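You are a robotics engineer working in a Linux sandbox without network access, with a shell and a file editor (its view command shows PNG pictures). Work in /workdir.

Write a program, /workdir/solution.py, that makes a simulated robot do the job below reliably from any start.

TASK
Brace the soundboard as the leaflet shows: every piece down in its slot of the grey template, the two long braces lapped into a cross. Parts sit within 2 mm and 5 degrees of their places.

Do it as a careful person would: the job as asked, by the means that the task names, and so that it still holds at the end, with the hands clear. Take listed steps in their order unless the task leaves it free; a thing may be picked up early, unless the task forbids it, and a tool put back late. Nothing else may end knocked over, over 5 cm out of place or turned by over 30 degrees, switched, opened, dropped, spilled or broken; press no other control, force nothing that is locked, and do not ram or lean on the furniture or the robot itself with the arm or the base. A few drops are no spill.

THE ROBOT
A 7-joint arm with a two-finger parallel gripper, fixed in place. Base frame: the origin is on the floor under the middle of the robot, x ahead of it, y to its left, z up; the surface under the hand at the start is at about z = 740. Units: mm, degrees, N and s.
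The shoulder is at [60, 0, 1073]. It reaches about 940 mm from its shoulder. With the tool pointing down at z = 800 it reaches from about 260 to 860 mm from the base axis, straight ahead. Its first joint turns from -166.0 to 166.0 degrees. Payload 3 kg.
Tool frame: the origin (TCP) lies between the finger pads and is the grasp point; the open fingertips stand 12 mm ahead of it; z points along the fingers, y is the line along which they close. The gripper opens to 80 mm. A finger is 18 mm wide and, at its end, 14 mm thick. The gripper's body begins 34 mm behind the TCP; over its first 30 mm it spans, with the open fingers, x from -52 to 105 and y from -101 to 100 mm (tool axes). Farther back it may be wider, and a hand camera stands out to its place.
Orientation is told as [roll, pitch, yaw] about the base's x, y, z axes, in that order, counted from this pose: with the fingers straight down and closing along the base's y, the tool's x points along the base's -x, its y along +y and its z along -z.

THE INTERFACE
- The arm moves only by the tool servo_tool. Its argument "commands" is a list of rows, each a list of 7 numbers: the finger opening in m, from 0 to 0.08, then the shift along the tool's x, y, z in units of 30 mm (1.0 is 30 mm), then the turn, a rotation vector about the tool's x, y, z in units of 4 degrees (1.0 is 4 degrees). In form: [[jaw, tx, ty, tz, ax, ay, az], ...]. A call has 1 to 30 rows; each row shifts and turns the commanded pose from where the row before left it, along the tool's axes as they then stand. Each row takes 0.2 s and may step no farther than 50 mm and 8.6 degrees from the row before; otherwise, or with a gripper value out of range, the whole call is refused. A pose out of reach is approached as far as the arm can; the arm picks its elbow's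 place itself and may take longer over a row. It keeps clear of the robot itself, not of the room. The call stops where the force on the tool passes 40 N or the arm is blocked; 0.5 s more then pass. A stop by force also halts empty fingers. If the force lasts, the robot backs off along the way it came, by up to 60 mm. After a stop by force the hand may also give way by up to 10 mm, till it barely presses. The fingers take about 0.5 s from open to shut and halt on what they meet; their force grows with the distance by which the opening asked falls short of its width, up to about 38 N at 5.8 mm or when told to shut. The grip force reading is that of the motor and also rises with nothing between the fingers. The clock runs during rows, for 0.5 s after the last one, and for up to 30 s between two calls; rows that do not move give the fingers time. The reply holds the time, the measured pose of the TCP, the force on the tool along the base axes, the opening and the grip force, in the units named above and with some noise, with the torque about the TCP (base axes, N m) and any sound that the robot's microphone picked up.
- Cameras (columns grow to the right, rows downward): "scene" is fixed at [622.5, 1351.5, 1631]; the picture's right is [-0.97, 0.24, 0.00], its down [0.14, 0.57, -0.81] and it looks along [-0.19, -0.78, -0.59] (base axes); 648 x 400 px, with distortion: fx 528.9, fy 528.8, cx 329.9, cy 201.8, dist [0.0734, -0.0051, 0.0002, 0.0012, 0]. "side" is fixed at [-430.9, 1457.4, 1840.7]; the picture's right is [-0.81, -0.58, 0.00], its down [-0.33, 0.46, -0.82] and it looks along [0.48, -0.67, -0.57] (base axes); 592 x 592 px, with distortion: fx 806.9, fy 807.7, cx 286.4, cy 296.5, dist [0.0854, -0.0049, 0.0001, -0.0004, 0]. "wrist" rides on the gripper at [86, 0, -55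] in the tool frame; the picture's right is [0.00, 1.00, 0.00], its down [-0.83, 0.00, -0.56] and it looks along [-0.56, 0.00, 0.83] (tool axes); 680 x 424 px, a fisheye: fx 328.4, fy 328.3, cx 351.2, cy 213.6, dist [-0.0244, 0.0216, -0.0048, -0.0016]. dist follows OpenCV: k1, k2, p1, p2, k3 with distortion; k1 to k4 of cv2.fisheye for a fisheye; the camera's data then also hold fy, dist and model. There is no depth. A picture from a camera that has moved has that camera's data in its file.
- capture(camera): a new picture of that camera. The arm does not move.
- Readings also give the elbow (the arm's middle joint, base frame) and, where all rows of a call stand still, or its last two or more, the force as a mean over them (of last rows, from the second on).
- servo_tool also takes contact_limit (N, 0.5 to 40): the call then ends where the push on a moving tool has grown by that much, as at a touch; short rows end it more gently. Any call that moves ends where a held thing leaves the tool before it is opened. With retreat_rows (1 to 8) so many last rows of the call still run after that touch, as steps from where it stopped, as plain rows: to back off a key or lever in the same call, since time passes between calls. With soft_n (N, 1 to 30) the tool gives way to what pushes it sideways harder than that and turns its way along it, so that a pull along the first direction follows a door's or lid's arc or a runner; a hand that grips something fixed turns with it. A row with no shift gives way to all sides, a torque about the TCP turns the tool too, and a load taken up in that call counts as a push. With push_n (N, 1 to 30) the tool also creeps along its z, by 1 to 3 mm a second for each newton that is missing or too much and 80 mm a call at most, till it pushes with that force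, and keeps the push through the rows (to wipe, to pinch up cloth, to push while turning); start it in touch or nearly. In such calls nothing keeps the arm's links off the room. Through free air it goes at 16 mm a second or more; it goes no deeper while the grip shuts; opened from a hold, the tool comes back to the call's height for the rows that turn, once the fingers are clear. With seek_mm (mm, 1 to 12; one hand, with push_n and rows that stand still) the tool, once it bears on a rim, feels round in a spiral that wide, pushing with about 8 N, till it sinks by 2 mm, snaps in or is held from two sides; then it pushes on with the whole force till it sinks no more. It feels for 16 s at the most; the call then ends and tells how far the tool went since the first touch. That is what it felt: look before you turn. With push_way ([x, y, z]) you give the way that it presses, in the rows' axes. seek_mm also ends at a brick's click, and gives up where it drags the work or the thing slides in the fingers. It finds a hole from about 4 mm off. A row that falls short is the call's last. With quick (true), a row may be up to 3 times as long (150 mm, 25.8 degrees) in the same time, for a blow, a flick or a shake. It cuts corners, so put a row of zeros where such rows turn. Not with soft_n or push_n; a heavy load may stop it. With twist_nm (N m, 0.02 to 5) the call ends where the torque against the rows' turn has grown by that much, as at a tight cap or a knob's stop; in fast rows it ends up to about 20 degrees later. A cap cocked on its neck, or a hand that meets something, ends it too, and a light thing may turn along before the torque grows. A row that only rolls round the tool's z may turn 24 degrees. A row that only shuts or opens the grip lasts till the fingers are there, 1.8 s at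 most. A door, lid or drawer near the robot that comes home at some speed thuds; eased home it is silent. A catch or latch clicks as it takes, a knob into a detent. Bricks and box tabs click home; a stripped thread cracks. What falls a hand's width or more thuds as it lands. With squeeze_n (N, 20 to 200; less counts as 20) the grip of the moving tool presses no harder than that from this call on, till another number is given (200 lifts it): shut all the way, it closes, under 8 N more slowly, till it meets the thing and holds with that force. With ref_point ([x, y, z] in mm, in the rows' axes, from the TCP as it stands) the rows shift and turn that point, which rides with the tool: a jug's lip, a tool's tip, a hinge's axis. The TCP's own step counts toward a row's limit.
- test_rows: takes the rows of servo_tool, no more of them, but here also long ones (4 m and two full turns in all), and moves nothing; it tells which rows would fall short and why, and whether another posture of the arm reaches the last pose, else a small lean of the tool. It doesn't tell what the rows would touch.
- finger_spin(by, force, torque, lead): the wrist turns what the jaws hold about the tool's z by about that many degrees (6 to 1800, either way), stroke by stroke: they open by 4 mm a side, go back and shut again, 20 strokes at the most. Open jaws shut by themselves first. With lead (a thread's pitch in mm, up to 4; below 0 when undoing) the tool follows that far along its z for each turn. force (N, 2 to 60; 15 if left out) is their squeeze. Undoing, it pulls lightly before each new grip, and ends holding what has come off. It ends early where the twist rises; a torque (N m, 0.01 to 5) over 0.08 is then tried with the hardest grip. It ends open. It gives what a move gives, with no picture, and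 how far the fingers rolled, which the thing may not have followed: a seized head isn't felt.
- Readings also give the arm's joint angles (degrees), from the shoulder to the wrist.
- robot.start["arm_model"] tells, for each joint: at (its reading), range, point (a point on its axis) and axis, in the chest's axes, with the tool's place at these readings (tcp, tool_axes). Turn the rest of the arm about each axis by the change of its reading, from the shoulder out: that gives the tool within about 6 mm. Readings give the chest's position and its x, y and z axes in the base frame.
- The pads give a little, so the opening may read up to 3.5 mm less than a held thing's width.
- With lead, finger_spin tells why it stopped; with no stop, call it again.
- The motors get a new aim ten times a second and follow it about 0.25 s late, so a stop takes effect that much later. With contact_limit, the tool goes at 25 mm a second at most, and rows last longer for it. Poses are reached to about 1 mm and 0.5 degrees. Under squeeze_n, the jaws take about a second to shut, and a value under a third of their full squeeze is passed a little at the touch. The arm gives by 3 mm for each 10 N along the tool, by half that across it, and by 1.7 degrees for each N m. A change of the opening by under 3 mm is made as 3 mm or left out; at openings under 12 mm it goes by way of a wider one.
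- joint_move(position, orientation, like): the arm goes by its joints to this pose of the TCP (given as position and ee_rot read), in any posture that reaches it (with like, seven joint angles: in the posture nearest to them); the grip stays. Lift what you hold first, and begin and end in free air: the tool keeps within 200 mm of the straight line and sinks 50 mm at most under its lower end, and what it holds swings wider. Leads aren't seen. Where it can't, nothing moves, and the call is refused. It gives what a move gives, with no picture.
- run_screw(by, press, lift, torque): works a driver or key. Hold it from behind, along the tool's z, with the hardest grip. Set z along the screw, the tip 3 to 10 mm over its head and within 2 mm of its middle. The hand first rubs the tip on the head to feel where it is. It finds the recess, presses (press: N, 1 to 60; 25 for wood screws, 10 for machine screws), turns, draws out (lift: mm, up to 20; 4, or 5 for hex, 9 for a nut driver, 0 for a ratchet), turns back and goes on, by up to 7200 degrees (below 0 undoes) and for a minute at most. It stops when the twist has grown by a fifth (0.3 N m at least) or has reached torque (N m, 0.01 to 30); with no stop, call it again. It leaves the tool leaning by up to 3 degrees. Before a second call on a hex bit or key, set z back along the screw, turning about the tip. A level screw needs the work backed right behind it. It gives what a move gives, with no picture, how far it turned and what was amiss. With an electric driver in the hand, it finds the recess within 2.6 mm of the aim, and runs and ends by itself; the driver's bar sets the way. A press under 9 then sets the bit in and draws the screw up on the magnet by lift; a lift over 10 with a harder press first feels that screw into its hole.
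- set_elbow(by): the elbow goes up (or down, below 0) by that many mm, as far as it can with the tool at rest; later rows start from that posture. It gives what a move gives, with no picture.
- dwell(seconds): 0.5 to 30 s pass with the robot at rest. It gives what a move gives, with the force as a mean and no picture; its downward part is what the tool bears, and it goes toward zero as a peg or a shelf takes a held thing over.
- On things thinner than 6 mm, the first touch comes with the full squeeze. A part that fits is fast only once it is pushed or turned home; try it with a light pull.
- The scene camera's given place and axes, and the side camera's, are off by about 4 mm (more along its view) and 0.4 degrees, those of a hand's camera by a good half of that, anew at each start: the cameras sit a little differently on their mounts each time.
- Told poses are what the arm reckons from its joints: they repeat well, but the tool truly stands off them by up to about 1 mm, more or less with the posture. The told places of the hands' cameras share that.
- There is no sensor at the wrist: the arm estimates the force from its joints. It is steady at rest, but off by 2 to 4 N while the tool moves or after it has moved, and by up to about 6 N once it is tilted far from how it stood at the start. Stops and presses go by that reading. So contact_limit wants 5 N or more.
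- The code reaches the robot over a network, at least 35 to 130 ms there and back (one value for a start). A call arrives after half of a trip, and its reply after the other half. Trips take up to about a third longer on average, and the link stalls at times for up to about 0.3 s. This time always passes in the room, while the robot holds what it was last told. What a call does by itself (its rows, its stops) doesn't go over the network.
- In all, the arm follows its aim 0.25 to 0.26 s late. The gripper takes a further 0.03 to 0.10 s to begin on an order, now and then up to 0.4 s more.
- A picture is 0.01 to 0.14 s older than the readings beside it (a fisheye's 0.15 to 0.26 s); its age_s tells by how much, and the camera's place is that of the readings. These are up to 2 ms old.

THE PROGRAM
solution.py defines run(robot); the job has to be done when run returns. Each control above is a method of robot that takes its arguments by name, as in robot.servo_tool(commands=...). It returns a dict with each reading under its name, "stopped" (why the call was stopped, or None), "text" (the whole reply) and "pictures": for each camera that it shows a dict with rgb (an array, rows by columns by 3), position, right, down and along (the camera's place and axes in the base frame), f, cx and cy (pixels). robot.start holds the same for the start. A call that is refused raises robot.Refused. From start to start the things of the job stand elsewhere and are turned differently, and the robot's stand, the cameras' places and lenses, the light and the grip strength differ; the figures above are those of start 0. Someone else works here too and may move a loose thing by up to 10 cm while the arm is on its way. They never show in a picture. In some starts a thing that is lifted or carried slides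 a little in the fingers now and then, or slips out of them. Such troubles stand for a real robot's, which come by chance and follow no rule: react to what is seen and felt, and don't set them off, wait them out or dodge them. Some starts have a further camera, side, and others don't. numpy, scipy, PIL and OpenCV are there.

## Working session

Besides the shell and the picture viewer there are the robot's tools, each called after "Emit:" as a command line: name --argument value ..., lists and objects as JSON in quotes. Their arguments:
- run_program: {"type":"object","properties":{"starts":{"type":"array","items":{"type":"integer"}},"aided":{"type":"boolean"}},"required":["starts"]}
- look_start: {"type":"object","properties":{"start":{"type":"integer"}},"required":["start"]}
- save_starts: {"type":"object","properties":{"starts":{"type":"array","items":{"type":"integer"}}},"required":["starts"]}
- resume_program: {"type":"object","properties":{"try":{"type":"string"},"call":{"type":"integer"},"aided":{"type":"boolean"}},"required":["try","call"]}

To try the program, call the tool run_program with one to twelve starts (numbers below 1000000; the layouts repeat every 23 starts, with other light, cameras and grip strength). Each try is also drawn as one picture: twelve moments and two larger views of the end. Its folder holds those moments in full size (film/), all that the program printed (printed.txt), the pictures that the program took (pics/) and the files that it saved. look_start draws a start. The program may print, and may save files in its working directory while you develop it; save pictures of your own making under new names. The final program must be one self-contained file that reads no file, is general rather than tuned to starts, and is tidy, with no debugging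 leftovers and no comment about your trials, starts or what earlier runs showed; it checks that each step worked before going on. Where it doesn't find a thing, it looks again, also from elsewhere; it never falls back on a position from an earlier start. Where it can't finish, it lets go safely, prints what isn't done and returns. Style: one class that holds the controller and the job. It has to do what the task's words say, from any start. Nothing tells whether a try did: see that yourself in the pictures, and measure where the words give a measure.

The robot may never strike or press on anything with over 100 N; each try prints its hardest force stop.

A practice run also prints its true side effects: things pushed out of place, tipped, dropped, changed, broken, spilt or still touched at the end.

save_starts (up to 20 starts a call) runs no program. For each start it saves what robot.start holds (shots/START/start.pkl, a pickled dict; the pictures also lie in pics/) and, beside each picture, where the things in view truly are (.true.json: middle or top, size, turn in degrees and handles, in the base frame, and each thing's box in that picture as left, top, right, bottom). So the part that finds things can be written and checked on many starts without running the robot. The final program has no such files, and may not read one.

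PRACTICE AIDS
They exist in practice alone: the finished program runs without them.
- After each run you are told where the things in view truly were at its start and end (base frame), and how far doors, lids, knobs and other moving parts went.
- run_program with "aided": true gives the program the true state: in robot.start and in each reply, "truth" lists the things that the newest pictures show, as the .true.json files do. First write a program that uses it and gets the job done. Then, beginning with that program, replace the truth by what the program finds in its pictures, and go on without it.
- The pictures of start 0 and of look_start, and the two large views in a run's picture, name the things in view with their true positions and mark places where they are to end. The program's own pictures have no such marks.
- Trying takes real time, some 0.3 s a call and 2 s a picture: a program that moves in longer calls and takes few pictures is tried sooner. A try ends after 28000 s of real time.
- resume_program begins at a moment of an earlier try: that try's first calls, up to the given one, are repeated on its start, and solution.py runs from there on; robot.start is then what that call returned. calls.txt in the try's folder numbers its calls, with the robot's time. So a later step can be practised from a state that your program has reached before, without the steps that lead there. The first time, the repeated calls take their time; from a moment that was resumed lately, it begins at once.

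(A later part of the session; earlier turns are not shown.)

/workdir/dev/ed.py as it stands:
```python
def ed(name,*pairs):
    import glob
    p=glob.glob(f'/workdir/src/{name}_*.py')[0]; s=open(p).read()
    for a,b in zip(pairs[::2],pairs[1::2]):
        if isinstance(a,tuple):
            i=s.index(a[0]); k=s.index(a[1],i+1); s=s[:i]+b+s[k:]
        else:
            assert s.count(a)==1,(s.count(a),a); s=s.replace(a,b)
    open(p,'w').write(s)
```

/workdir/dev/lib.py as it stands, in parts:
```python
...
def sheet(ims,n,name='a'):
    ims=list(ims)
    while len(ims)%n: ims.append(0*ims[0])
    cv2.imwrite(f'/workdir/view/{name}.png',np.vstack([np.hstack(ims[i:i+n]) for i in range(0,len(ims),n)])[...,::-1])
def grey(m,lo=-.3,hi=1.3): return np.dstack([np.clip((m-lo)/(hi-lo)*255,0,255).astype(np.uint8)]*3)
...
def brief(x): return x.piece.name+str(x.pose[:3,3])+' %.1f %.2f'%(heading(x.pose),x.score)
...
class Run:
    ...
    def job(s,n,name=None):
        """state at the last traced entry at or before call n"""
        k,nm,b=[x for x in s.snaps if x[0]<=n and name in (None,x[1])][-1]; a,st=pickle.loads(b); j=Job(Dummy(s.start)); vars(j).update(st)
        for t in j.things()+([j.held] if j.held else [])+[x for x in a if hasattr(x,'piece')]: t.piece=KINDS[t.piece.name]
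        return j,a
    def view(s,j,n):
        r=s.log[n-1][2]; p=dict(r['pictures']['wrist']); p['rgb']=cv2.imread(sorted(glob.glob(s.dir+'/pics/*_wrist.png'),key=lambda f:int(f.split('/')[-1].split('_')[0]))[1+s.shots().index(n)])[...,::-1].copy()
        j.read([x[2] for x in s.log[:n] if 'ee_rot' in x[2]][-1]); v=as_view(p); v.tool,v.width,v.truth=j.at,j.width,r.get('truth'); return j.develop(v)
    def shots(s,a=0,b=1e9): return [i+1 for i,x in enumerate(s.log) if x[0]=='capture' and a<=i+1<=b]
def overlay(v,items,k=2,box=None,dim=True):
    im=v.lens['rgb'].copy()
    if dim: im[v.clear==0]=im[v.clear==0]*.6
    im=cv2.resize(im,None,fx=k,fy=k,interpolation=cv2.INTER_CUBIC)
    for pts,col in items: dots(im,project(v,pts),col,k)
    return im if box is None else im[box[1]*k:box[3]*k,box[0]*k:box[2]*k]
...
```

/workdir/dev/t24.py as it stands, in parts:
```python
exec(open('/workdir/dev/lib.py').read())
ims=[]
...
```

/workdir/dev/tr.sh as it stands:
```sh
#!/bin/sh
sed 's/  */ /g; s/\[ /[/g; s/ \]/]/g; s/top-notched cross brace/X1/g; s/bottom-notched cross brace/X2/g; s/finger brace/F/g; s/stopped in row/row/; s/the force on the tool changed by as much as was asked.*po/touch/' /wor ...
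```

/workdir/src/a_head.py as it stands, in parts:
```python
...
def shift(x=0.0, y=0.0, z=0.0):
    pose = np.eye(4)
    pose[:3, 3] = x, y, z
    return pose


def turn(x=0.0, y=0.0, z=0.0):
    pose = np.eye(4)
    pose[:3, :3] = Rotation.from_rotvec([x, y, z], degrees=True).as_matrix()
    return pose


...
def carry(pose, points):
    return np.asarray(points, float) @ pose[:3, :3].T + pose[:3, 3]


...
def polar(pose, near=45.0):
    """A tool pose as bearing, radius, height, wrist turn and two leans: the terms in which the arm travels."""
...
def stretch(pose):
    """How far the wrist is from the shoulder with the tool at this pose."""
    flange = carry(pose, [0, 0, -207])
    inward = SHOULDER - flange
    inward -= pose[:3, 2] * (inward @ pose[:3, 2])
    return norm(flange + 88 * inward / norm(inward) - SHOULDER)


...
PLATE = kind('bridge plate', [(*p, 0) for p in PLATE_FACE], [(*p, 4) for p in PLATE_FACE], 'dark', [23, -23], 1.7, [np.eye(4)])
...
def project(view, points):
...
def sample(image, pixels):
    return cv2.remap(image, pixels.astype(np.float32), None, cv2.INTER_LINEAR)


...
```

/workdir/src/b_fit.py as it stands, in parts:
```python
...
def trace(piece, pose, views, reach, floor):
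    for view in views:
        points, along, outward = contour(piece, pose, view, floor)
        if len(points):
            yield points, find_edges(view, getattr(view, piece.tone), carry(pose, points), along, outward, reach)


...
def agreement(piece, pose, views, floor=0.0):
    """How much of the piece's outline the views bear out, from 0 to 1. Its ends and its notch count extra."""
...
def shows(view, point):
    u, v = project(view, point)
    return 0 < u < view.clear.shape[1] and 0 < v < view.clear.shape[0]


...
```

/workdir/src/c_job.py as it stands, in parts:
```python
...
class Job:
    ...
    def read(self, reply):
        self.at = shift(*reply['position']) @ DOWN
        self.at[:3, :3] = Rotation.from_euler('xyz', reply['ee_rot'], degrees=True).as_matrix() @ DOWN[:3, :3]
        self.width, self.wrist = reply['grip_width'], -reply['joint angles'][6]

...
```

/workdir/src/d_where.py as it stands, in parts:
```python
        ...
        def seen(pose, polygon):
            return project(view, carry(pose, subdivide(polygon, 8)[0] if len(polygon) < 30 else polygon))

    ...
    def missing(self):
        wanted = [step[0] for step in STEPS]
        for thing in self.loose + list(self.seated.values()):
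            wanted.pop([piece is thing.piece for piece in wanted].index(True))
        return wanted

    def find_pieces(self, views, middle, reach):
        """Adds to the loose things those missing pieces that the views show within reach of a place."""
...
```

View /workdir/view/a.png

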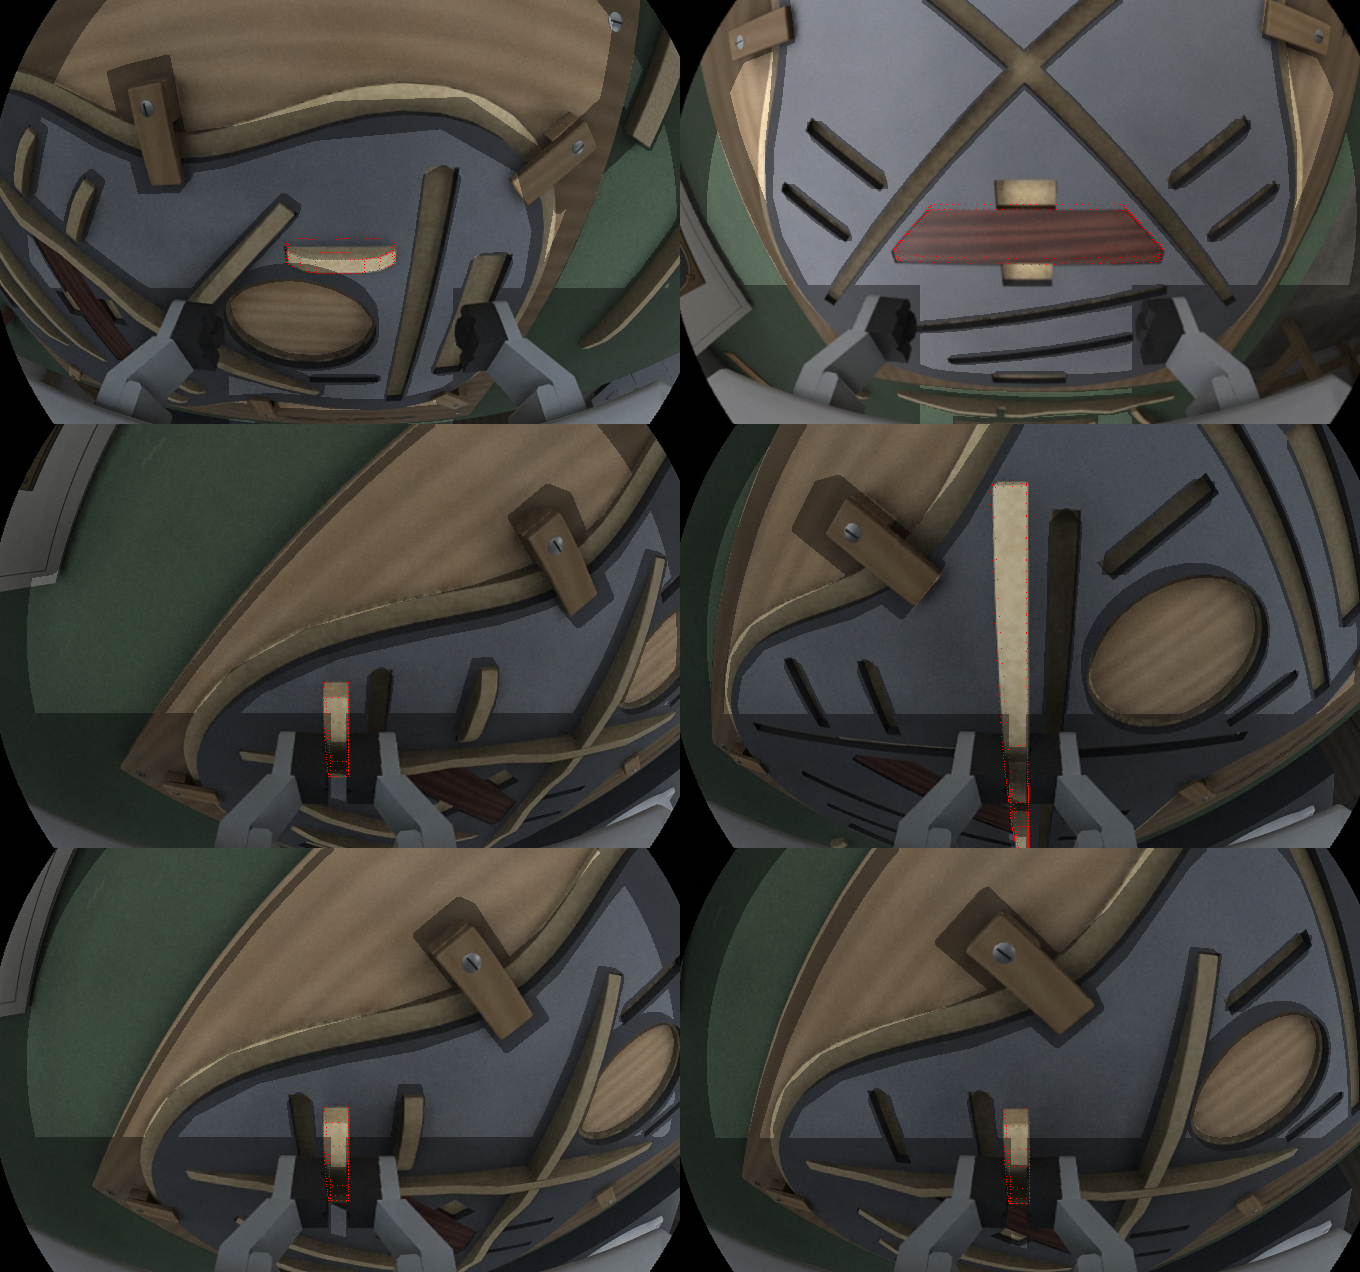

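```bash
cd /workdir; dev/tr.sh 021_start8 | grep -E "held thing left|TROUBLE" | cut -c1-110; dev/tr.sh 021_start8 | grep -c " pick "; dev/tr.sh 021_start8 | grep "in hand" | awk '{print $1,$4,$5,$6,$8}' | tr '\n' ';'; dev/tr.sh 021_start8 | tail -12
```

```text
86 attempt TROUBLE the X1 does not lie as it seemed to
267 stop: row 3: the held thing left the tool; the commanded pose is now the measured one z=797.5 w=0.0 [-0.2,
267 attempt TROUBLE the F slipped out of the fingers
1991 stop: row 13: the held thing left the tool; the commanded pose is now the measured on z=800.3 w=0.0 [1.8,
1991 attempt TROUBLE the F slipped out of the fingers
32
52 [0.71 -0. 0.75] -0.53;77 [-0.05 -0.43 -0.17] 0.04;99 [0.6 0.03 -0.57] -0.06;126 [1. -0.02 2.74] -1.37;143 [0.75 0.02 -4.39] 1.04;161 [-0.33 0.18 -1.19] 0.22;183 [-0.27 -0.37 0.41] -0.86;223 [0.46 -0.08 -0.3] -0.1;245 [0.28 -0.15 0.09] 0.06;289 [-0. -0. 0.] 0.;305 [-0.66 0.03 0.16] -0.04;321 [-0. 0. 0.] -0.;337 [0.24 0.16 0.] 0.35;359 [1.3 0.08 -0.67] -0.16;384 [1.17 0.22 -1.04] -0.29;406 [0.61 0.26 -0.53] -0.67;446 [-0.79 -0.11 -0.19] 0.31;552 [-0.42 -0.05 -0.37] 0.8;676 [0.27 -0.06 -0.09] 0.36;800 [0.26 -0.23 -0.77] 0.02;922 [0.05 -0.24 -0.01] 1.14;1040 [1.19 0.12 -0.84] -0.99;1165 [-0.41 0.2 -0.34] 0.55;1279 [-0.03 -0.11 -0.13] -0.18;1395 [-0.15 -0.15 -0.21] 0.76;1543 [0.31 -0.67 -0.13] 0.25;1639 [-0.01 0.16 -0.01] 0.51;1745 [0.14 -0.06 -0.35] 0.79;1879 [0.4 0.12 0.26] 0.22;2013 [-0.14 0.11 0.74] 0.2;2083 stop: row 17: touch z=779.2 w=6.4 [1.3, -0.8, -2.9]
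2083 tap 0 1.0 5.36 [-2.29 0.09] [-0.05 0.1 0.03] [1.3, -0.8, -2.9]
2087 trim 2 [0.21 0.14 -0.44] [-0.16 -0.12 -0.03]
2088 stop: row 21: touch z=779.3 w=6.4 [-1.1, -0.1, -2.1]
2088 tap 0 -1.0 5.46 [-1.63 -1.91] [-0.35 -0.1 -0.28] [-1.1, -0.1, -2.1]
2100 trim 10 [0.61 -0.09 0.29] [0.02 -0.02 -0.23]
2101 stop: row 18: touch z=779.4 w=6.4 [-0.9, 0.0, -0.4]
2101 tap 1.4 0 5.56 [-1.53 -0.88] [0.05 -0.1 -0.17] [-0.9, 0.0, -0.4]
2104 trim 1 [-0.31 -0.18 -0.26] [0.16 0.08 0.17]
2105 stop: row 20: touch z=779.3 w=6.4 [-0.5, -0.7, -1.4]
2105 tap -1.4 0 5.46 [-4.26 -1.24] [-0.15 0. 0.23] [-0.5, -0.7, -1.4]
2106 insert 9 (558.0 -77.1 755.9 90.1) -> False
```

```bash
cd /workdir; cat >> dev/lib.py <<'E'
def replay(R,name,lo=0,hi=1e9):
    """calls each traced entry of a method again on its logged pictures; moves do nothing"""
    for k,nm,b in R.snaps:
        if nm!=name or not lo<=k<=hi: continue
        j,a=R.job(k,name); shots=iter(R.shots(k+1))
        j.look=lambda pose=None,j=j,shots=shots: R.view(j,next(shots)); j.search=lambda p: None
        if name=='inspect': a=[min(j.loose,key=lambda t:norm(t.pose-a[0].pose))]
        print(k,end=' ')
        try: yield j,a,getattr(j,name)(*a)
        except RuntimeError as e: print(e)
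E
cat > dev/t25.py <<'E'
exec(open('/workdir/dev/lib.py').read())
for x in replay(Run(sys.argv[1]),sys.argv[2],*map(int,sys.argv[3:])): pass
E
python3 dev/t25.py 021_start8 aim_at_slot 0 450 | grep "in hand"; python3 dev/t25.py 021_start8 check; python3 - <<'E'
exec(open('/workdir/dev/lib.py').read())
R=Run('021_start8')
for n in (126,143,161):
    for t in R.log[n-1][2]['truth']:
        if 'bottom' in t['name']: print(n,{k:v for k,v in t.items() if k not in('box',)})
    j,a=R.job(n-1,'aim_at_slot'); R.view(j,n); print(carry(j.at@j.grip,[0,0,8]))
E
```

```text
49    in hand [ 0.71 -0.    0.75] [ 0.02 -0.53  0.44] 0.62
74    in hand [ 0.33 -0.41 -0.26] [ 0.    0.06 -0.1 ] 0.83
97    in hand [ 0.6   0.03 -0.57] [-0.04 -0.06 -0.03] 0.87
123    in hand [ 1.   -0.02  2.74] [ 0.1  -1.37  0.05] 0.9
141    in hand [ 0.75  0.02 -4.39] [0.16 1.04 0.1 ] 0.9
159    in hand [-0.33  0.18 -1.19] [ 0.07  0.22 -0.04] 0.91
181    in hand [-0.27 -0.37  0.41] [-0.   -0.86 -0.31] 0.94
221    in hand [ 0.44 -0.08 -0.27] [ 0.01 -0.13 -0.04] 0.98
243    in hand [ 0.64 -0.23 -0.34] [-0.04 -0.05  0.19] 0.86
266    in hand [0. 0. 0.] [-0.  0. -0.] 0.0
286    in hand [-0.48  0.01  0.11] [ 0.01  0.04 -0.03] 0.98
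303    in hand [-0.63  0.01  0.2 ] [ 0.01 -0.05 -0.  ] 0.88
319    in hand [-0.74 -0.15  0.28] [ 0.02  0.07 -0.08] 0.91
335    in hand [0.24 0.16 0.  ] [-0.01  0.35  0.15] 0.83
356    in hand [ 1.3   0.08 -0.67] [-0.04 -0.16 -0.19] 0.85
381    in hand [ 1.17  0.22 -1.04] [-0.02 -0.29 -0.5 ] 0.85
403    in hand [ 0.61  0.26 -0.53] [ 0.   -0.67 -0.08] 0.99
443    in hand [-0.79 -0.11 -0.19] [-0.    0.31 -0.02] 0.97
63    ends [1.44 1.69] [0.02 0.31] 0.9
111    ends [ 0.1 -0.1] [-0.35 -0.51] 0.95
168    ends [0.17 0.23] [-0.07 -0.26] 0.94
195    ends [0.21 0.11] [0.83 0.33] 0.94
231    ends [0.18 0.23] [0.19 0.42] 0.93
254    ends [-0.67 -0.73] [ 0.52 -0.15] 0.92
344    ends [-0.8  -0.85] [-0.63  0.03] 0.91
369    ends [-0.62 -0.59] [ 0.36 -0.01] 0.96
391    ends [-0.1  -0.18] [ 0.19 -0.34] 0.95
422    ends [-0.43 -0.26] [ 0.48 -0.15] 0.96
126 {'name': 'bottom-notched cross brace', 'centre': [512.0, 43.0, 780.0], 'size': [280.0, 7.0, 16.0], 'yaw': -135.0, 'tilt': 5, 'foot_top_z': [761.0, 799.0]}
[513.23  43.36 785.86]
143 {'name': 'bottom-notched cross brace', 'centre': [513.0, 43.0, 778.0], 'size': [280.0, 7.0, 16.0], 'yaw': -135.0, 'tilt': 2, 'foot_top_z': [765.0, 791.0]}
[513.42  43.68 785.4 ]
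161 {'name': 'bottom-notched cross brace', 'centre': [513.0, 43.0, 784.0], 'size': [280.0, 7.0, 16.0], 'yaw': -135.0, 'tilt': 0, 'foot_top_z': [776.0, 793.0]}
[513.    43.45 784.57]
```

```bash
cd /workdir; cat dev/t9.py; cat > dev/t26.py <<'E'
exec(open('/workdir/dev/lib.py').read())
for run in sys.argv[1:]:
    R=Run(run); k=[x[0] for x in R.snaps if x[1]=='find_pieces'][0]; j,a=R.job(k,'find_pieces'); V=[R.view(j,n) for n in R.shots(0,k)][1:11]
    o=j.identify; seen=[]
    def idf(*a):
        t=o(*a)
        if t.score>.3: seen.append(t)
        return t
    j.identify=idf; t=time.time(); j.find_pieces(V,*a); print(run,'%.0fs'%(time.time()-t),' '.join('%s%.2f'%(t.piece.name[:2],t.score) for t in j.loose),'| missing',[p.name for p in j.missing()],'| other',[brief(t) for t in seen if not any(t is u for u in j.loose)])
E
python3 dev/t26.py 021_start0 021_start8; python3 dev/t9.py | grep -E "plate|missing|WRONG"
```

```text
exec(open('dev/lib.py').read())
for run in list(RUNS)[:int(sys.argv[1])]:
    j,V,T=calibrated(run); t=time.time(); s=j.find_leaflet(V[1:11]); L=[x for x in T if 'leaflet' in x['name']][0]
    print(run,s,carry(j.leaflet,[0,96,0]),heading(j.leaflet),L['centre'],L['yaw'],time.time()-t)
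    t=time.time(); j.find_pieces(V[1:11],j.board[:3,3],720); print(time.time()-t); compare(j,T)Traceback (most recent call last):
  File "/workdir/dev/t26.py", line 3, in <module>
    R=Run(run); k=[x[0] for x in R.snaps if x[1]=='find_pieces'][0]; j,a=R.job(k,'find_pieces'); V=[R.view(j,n) for n in R.shots(0,k)][1:11]
                                                                                                    ~~~~~~^^^^^
  File "<string>", line 57, in view
IndexError: list index out of range
Traceback (most recent call last):
  File "/workdir/dev/t9.py", line 2, in <module>
    for run in list(RUNS)[:int(sys.argv[1])]:
                               ~~~~~~~~^^^
IndexError: list index out of range
```

```bash
cd /workdir; sed -i "s/j.read(\[x\[2\] for x in s.log\[:n\] if 'ee_rot' in x\[2\]\]\[-1\])/j.read(([s.start]+[x[2] for x in s.log[:n] if 'ee_rot' in x[2]])[-1])/" dev/lib.py; python3 dev/t26.py 021_start0 021_start8; python3 dev/t9.py 6| grep -E "plate|missing|WRONG"
```

```text
021_start0 7s lo0.93 sh0.92 fi0.91 to0.90 fi0.90 fi0.89 th0.87 fi0.85 ne0.85 fi0.84 bo0.83 fi0.76 ta0.83 br0.72 | missing [] | other ['long tone bar[ 801.18 -266.52  739.93] 78.9 0.41', 'short tone bar[ 508.91 -150.81  743.48] 159.1 0.33', 'thick cross bar[ 835.6    19.8  1010.56] 90.1 0.30', 'long tone bar[ 832.31   29.38 1008.47] 89.8 0.36', 'thick cross bar[832.4  612.57 745.6 ] 103.1 0.59', 'finger brace[482.03 648.13 740.27] 86.6 0.50', 'bridge plate[ 786.9  -276.87  750.84] -104.6 0.54']
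021_start8 13s lo0.95 th0.92 fi0.92 fi0.92 sh0.89 fi0.88 bo0.88 fi0.88 fi0.87 ne0.86 to0.85 fi0.83 ta0.89 br0.69 | missing [] | other ['finger brace[ 331.45 -702.19  740.4 ] 0.1 0.40', 'long tone bar[ 772.04 -694.42  740.3 ] 3.7 0.38', 'thick cross bar[ 917.33 -457.85  745.96] 58.9 0.45', 'short tone bar[ 588.34 -411.1   740.56] 14.0 0.35', 'top-notched cross brace[287.52  74.14 740.19] 90.2 0.48', 'short tone bar[285.81 306.06 740.27] 89.4 0.46', 'short tone bar[285.92 336.75 740.25] 90.1 0.44', 'finger brace[426.22 313.37 740.44] 117.9 0.47', 'top-notched cross brace[286.31 451.04 739.97] -89.8 0.49', 'bottom-notched cross brace[911.53 465.13 740.17] -81.9 0.47', 'bridge plate[ 886.43 -472.27  751.43] 67.7 0.62']
   bridge plate                 0.68  d=[-0.51 -0.16  0.16] dyaw=-1.0 up=1.00
   missing []
   bridge plate                 0.68  d=[-1.7  -0.89  0.28] dyaw=-0.9 up=1.00
   missing []
   bridge plate                 0.66  d=[-1.74 -1.48  0.19] dyaw=-1.9 up=1.00
   missing []
   bridge plate                 0.67  d=[-0.98  0.07  0.01] dyaw=-0.8 up=1.00
   missing []
   bridge plate                 0.68  d=[-2.12 -1.1   0.16] dyaw=-1.4 up=1.00
   missing []
   bridge plate                 0.65  d=[-0.9  -1.93 -0.  ] dyaw=-2.5 up=1.00
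   missing []
```

```bash
cd /workdir/dev; python3 - <<'E'
from ed import ed
ed('b',"def slot_edges(slots):",'''def filling(piece, pose, views):
    """How much of the piece's inside has its tone in the views, from 0 to 1."""
    core = carry(pose, piece.points * [0.9, 0.6, 0.5] + [0, 0, 1])
    tones = [[]]
    for view in views:
        pixels = project(view, core)[None]
        tones.append(sample(getattr(view, piece.tone), pixels)[sample(view.clear, pixels) > 0])
    return np.mean(np.r_[np.concatenate(tones) > 0.4, 0.5])


def slot_edges(slots):''')
ed('d',"score = agreement(piece, pose, views) - 0.08 * (pose[2, 2] < 0.7)","score = agreement(piece, pose, views) * min(filling(piece, pose, views) + 0.1, 1) - 0.08 * (pose[2, 2] < 0.7)")
E
cd ..; python3 dev/t26.py 021_start0 021_start8; python3 dev/t9.py 6| grep -E "plate|missing|WRONG"
```

```text
021_start0 7s lo0.93 sh0.92 fi0.91 to0.90 fi0.90 fi0.89 th0.87 fi0.85 ne0.85 fi0.84 bo0.83 fi0.76 ta0.83 br0.72 | missing [] | other ['long tone bar[ 801.18 -266.52  739.93] 78.9 0.41', 'short tone bar[ 508.91 -150.81  743.48] 159.1 0.33', 'thick cross bar[ 835.6    19.8  1010.56] 90.1 0.30', 'long tone bar[ 832.31   29.38 1008.47] 89.8 0.36', 'thick cross bar[832.4  612.57 745.6 ] 103.1 0.59', 'finger brace[482.03 648.13 740.27] 86.6 0.50', 'bridge plate[ 786.9  -276.87  750.84] -104.6 0.54']
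021_start8 11s lo0.95 th0.92 fi0.92 fi0.92 sh0.89 fi0.88 bo0.88 fi0.88 fi0.87 ne0.86 to0.85 fi0.83 ta0.89 br0.69 | missing [] | other ['short tone bar[ 897.08 -484.23  740.49] 76.8 0.44', 'short tone bar[ 588.34 -411.1   740.56] 14.0 0.35', 'top-notched cross brace[287.52  74.14 740.19] 90.2 0.48', 'short tone bar[285.81 306.06 740.27] 89.4 0.46', 'short tone bar[285.92 336.75 740.25] 90.1 0.44', 'finger brace[426.22 313.37 740.44] 117.9 0.47', 'top-notched cross brace[286.31 451.04 739.97] -89.8 0.49', 'bottom-notched cross brace[911.53 465.13 740.17] -81.9 0.47', 'bridge plate[ 886.43 -472.27  751.43] 67.7 0.62']
   bridge plate                 0.68  d=[-0.51 -0.16  0.16] dyaw=-1.0 up=1.00
   missing []
   bridge plate                 0.68  d=[-1.7  -0.89  0.28] dyaw=-0.9 up=1.00
   missing []
   bridge plate                 0.66  d=[-1.74 -1.48  0.19] dyaw=-1.9 up=1.00
   missing []
   bridge plate                 0.67  d=[-0.98  0.07  0.01] dyaw=-0.8 up=1.00
   missing []
   bridge plate                 0.68  d=[-2.12 -1.1   0.16] dyaw=-1.4 up=1.00
   missing []
   bridge plate                 0.65  d=[-0.9  -1.93 -0.  ] dyaw=-2.5 up=1.00
   missing []
```

```bash
cd /workdir; cat > dev/t27.py <<'E'
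exec(open('/workdir/dev/lib.py').read())
R=Run('021_start8'); k=34; j,a=R.job(k,'find_pieces'); V=[R.view(j,n) for n in R.shots(0,k)][1:11]
ims=[]
for xy,yaw in [((586.2,-400),-164.9),((886.4,-472.3),67.7)]:
    pose=shift(*xy,751)@turn(z=yaw)
    for v in sorted((v for v in V if shows(v,pose[:3,3])),key=lambda v:norm(v.pose[:2,3]-xy))[:3]:
        u,w=project(v,pose[:3,3]).astype(int); u=np.clip(u,70,610); w=np.clip(w,50,370); box=(u-70,w-50,u+70,w+50)
        (p,e),=trace(PLATE,pose,[v],3,0); P=carry(pose,p); good=e.found&(abs(e.offset)<1)
        ims.append(overlay(v,[(P[good],(0,255,0)),(P[~good],(255,255,0))],3,box)); print(agreement(PLATE,pose,[v]),np.median(e.offset[e.found]),e.found.mean(), sample(v.red,project(v,pose[None,None,:3,3])))
sheet(ims,3)
E
python3 dev/t27.py
```

```text
0.6474513583995644 -0.5583177522601623 1.0 [[0.25]]
0.7021929971806461 -0.2936188741475654 1.0 [[0.24]]
0.746869159972763 -0.28790358632535584 0.47540983606557374 [[0.28]]
0.6389607521886601 0.13268685716946838 0.8360655737704918 [[0.94]]
0.5357727525008191 0.7802497439479839 0.8032786885245902 [[1.01]]
0.6216252354591405 0.4264746058138186 0.9180327868852459 [[0.74]]
```

View /workdir/view/a.png

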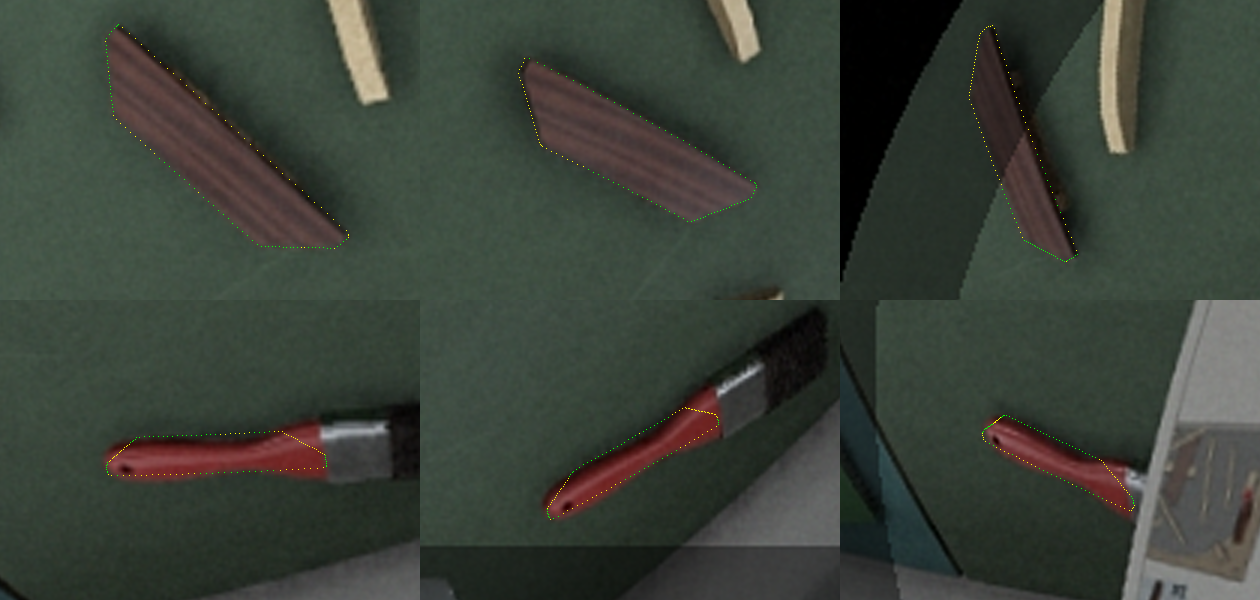

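```bash
cd /workdir/dev; python3 - <<'E'
from ed import ed
ed('b',("def filling(","def slot_edges"),'''def filling(piece, pose, views):
    """How much of the piece's inside has its tone in the views, from 0 to 1."""
    core = carry(pose, piece.points * [0.9, 0.6, 0.5] + [0, 0, 1])
    hits = [[0.5]]
    for view in views:
        pixels = project(view, core)[None]
        toned = (sample(getattr(view, piece.tone), pixels) > 0.4) & (sample(view.painted, pixels) == 0)
        hits.append(toned[sample(view.clear, pixels) > 0])
    return np.concatenate(hits).mean()


''')
ed('c',"            oaken = cv2","            view.painted = (view.red - grey[0] > 0.78).astype(np.uint8)\n            oaken = cv2")
E
cd ..; python3 dev/t26.py 021_start0 021_start8 | cut -c1-120;  python3 dev/t26.py 021_start0 021_start8 | grep -o "bridge[^']*'"; python3 dev/t9.py 6| grep -E "plate|tail|missing|WRONG"; python3 dev/t25.py 021_start8 inspect 0 450 | grep side;  python3 dev/t25.py 021_start0 inspect 0 50 | grep side
```

```text
021_start0 7s lo0.93 sh0.92 fi0.91 to0.90 fi0.90 fi0.89 th0.87 fi0.85 ne0.85 fi0.84 bo0.83 fi0.76 ta0.83 br0.72 | missin
021_start8 12s lo0.95 th0.92 fi0.92 fi0.92 sh0.89 fi0.88 bo0.88 fi0.88 fi0.87 ne0.86 to0.85 fi0.83 ta0.89 br0.69 | missi
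bridge plate[ 786.9  -276.87  750.84] -104.6 0.40'
   tail block                   0.83  d=[-0.07 -0.58  0.15] dyaw=1.6 up=1.00
   bridge plate                 0.68  d=[-0.51 -0.16  0.16] dyaw=-1.0 up=1.00
   missing []
   tail block                   0.82  d=[ 2.03 -1.39  0.47] dyaw=-0.7 up=1.00
   bridge plate                 0.68  d=[-1.7  -0.89  0.28] dyaw=-0.9 up=1.00
   missing []
   tail block                   0.86  d=[-0.95 -0.07  0.3 ] dyaw=0.8 up=1.00
   bridge plate                 0.66  d=[-1.74 -1.48  0.19] dyaw=-1.9 up=1.00
   missing []
   tail block                   0.70  d=[ 0.1   0.09 -0.11] dyaw=-1.4 up=1.00
   bridge plate                 0.67  d=[-0.98  0.07  0.01] dyaw=-0.8 up=1.00
   missing []
   tail block                   0.84  d=[0.2  0.36 0.49] dyaw=0.9 up=1.00
   bridge plate                 0.68  d=[-2.12 -1.1   0.16] dyaw=-1.4 up=1.00
   missing []
   tail block                   0.82  d=[ 0.43  0.12 -0.47] dyaw=-1.0 up=1.00
   bridge plate                 0.65  d=[-0.9  -1.93 -0.  ] dyaw=-2.5 up=1.00
   missing []
34    side bridge plate[ 586.19 -400.04  751.42] -164.9 0.93
65    side top-notched cross brace[681.04 358.03 740.3 ] -156.5 0.83
82    side top-notched cross brace[665.21 306.54 740.22] -45.0 0.84
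32    side bridge plate[ 504.1  -146.02  750.92] 159.8 0.91Traceback (most recent call last):
  File "/workdir/dev/t25.py", line 2, in <module>
    for x in replay(Run(sys.argv[1]),sys.argv[2],*map(int,sys.argv[3:])): pass
             ~~~~~~^^^^^^^^^^^^^^^^^^^^^^^^^^^^^^^^^^^^^^^^^^^^^^^^^^^^^
  File "<string>", line 80, in replay
  File "<string>", line 1019, in inspect
  File "<string>", line 942, in identify
  File "<string>", line 489, in filling
AttributeError: 'types.SimpleNamespace' object has no attribute 'painted'
```

```bash
cd /workdir; df -h . | tail -1; python3 - <<'E'
exec(open('/workdir/dev/lib.py').read())
R=Run('021_start0'); j,a=R.job(90)
for n in range(86,100):
    nm,kw,r=R.log[n-1]
    if 'ee_rot' in r: j.read(r); print(n,nm,len(kw.get('commands',[])),polar(j.at),round(stretch(j.at)),r['joint angles'],r['stopped'])
E
sed -n 93,99p runs/021_start0/calls.txt | cut -c1-250
```

```text
/dev/vda        252G  2.6G   79G   4% /
86 servo_tool 29 [-21.1 745.4 810.1 186.6   0.1  -0. ] 660 [-29.3, 55.0, 11.4, 73.9, -12.0, 52.3, -180.7] None
88 servo_tool 30 [-20.88 773.28 863.   -44.32  -0.2   -0.2 ] 685 [-4.3, 59.9, -28.2, 61.4, 26.7, 64.5, 33.6] None
89 servo_tool 9 [-20.83 776.89 871.6  -83.87  -0.1   -0.  ] 689 [-2.4, 61.6, -33.0, 58.9, 31.3, 67.3, 71.9] None
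91 servo_tool 17 [-20.84 777.37 872.1    6.24  -0.2   -0.  ] 689 [-8.8, 58.6, -20.8, 59.6, 19.3, 64.8, -13.8] None
93 servo_tool 17 [-20.81 777.01 872.1   96.11  -0.1    0.1 ] 689 [-17.6, 56.5, -5.4, 60.5, 5.0, 63.0, -98.1] None
95 servo_tool 17 [-21.29 776.52 870.5  185.01  -1.2    1.2 ] 685 [-26.7, 55.8, 8.4, 62.7, -6.4, 60.9, -182.7] None
96 servo_tool 3 [-21.29 776.52 870.5  185.01  -1.2    1.2 ] 685 [-26.7, 55.8, 8.4, 62.7, -6.4, 60.9, -182.7] None
97 servo_tool 8 [-20.77 778.15 901.5  186.27  -0.1    0.1 ] 691 [-25.7, 54.9, 8.4, 59.4, -7.3, 66.2, -183.4] None
98 servo_tool 3 [-20.77 778.15 901.4  186.27  -0.1    0.1 ] 691 [-25.7, 54.9, 8.4, 59.4, -7.3, 66.2, -183.3] None
99 servo_tool 8 [-20.78 777.46 931.8  186.28  -0.2    0.1 ] 692 [-25.8, 53.0, 8.7, 58.2, -7.2, 69.2, -183.4] None
93 210.4 s servo_tool
94 210.5 s capture
95 214.6 s servo_tool
96 215.8 s servo_tool
97 218.1 s servo_tool
98 219.3 s servo_tool
99 221.6 s servo_tool
```

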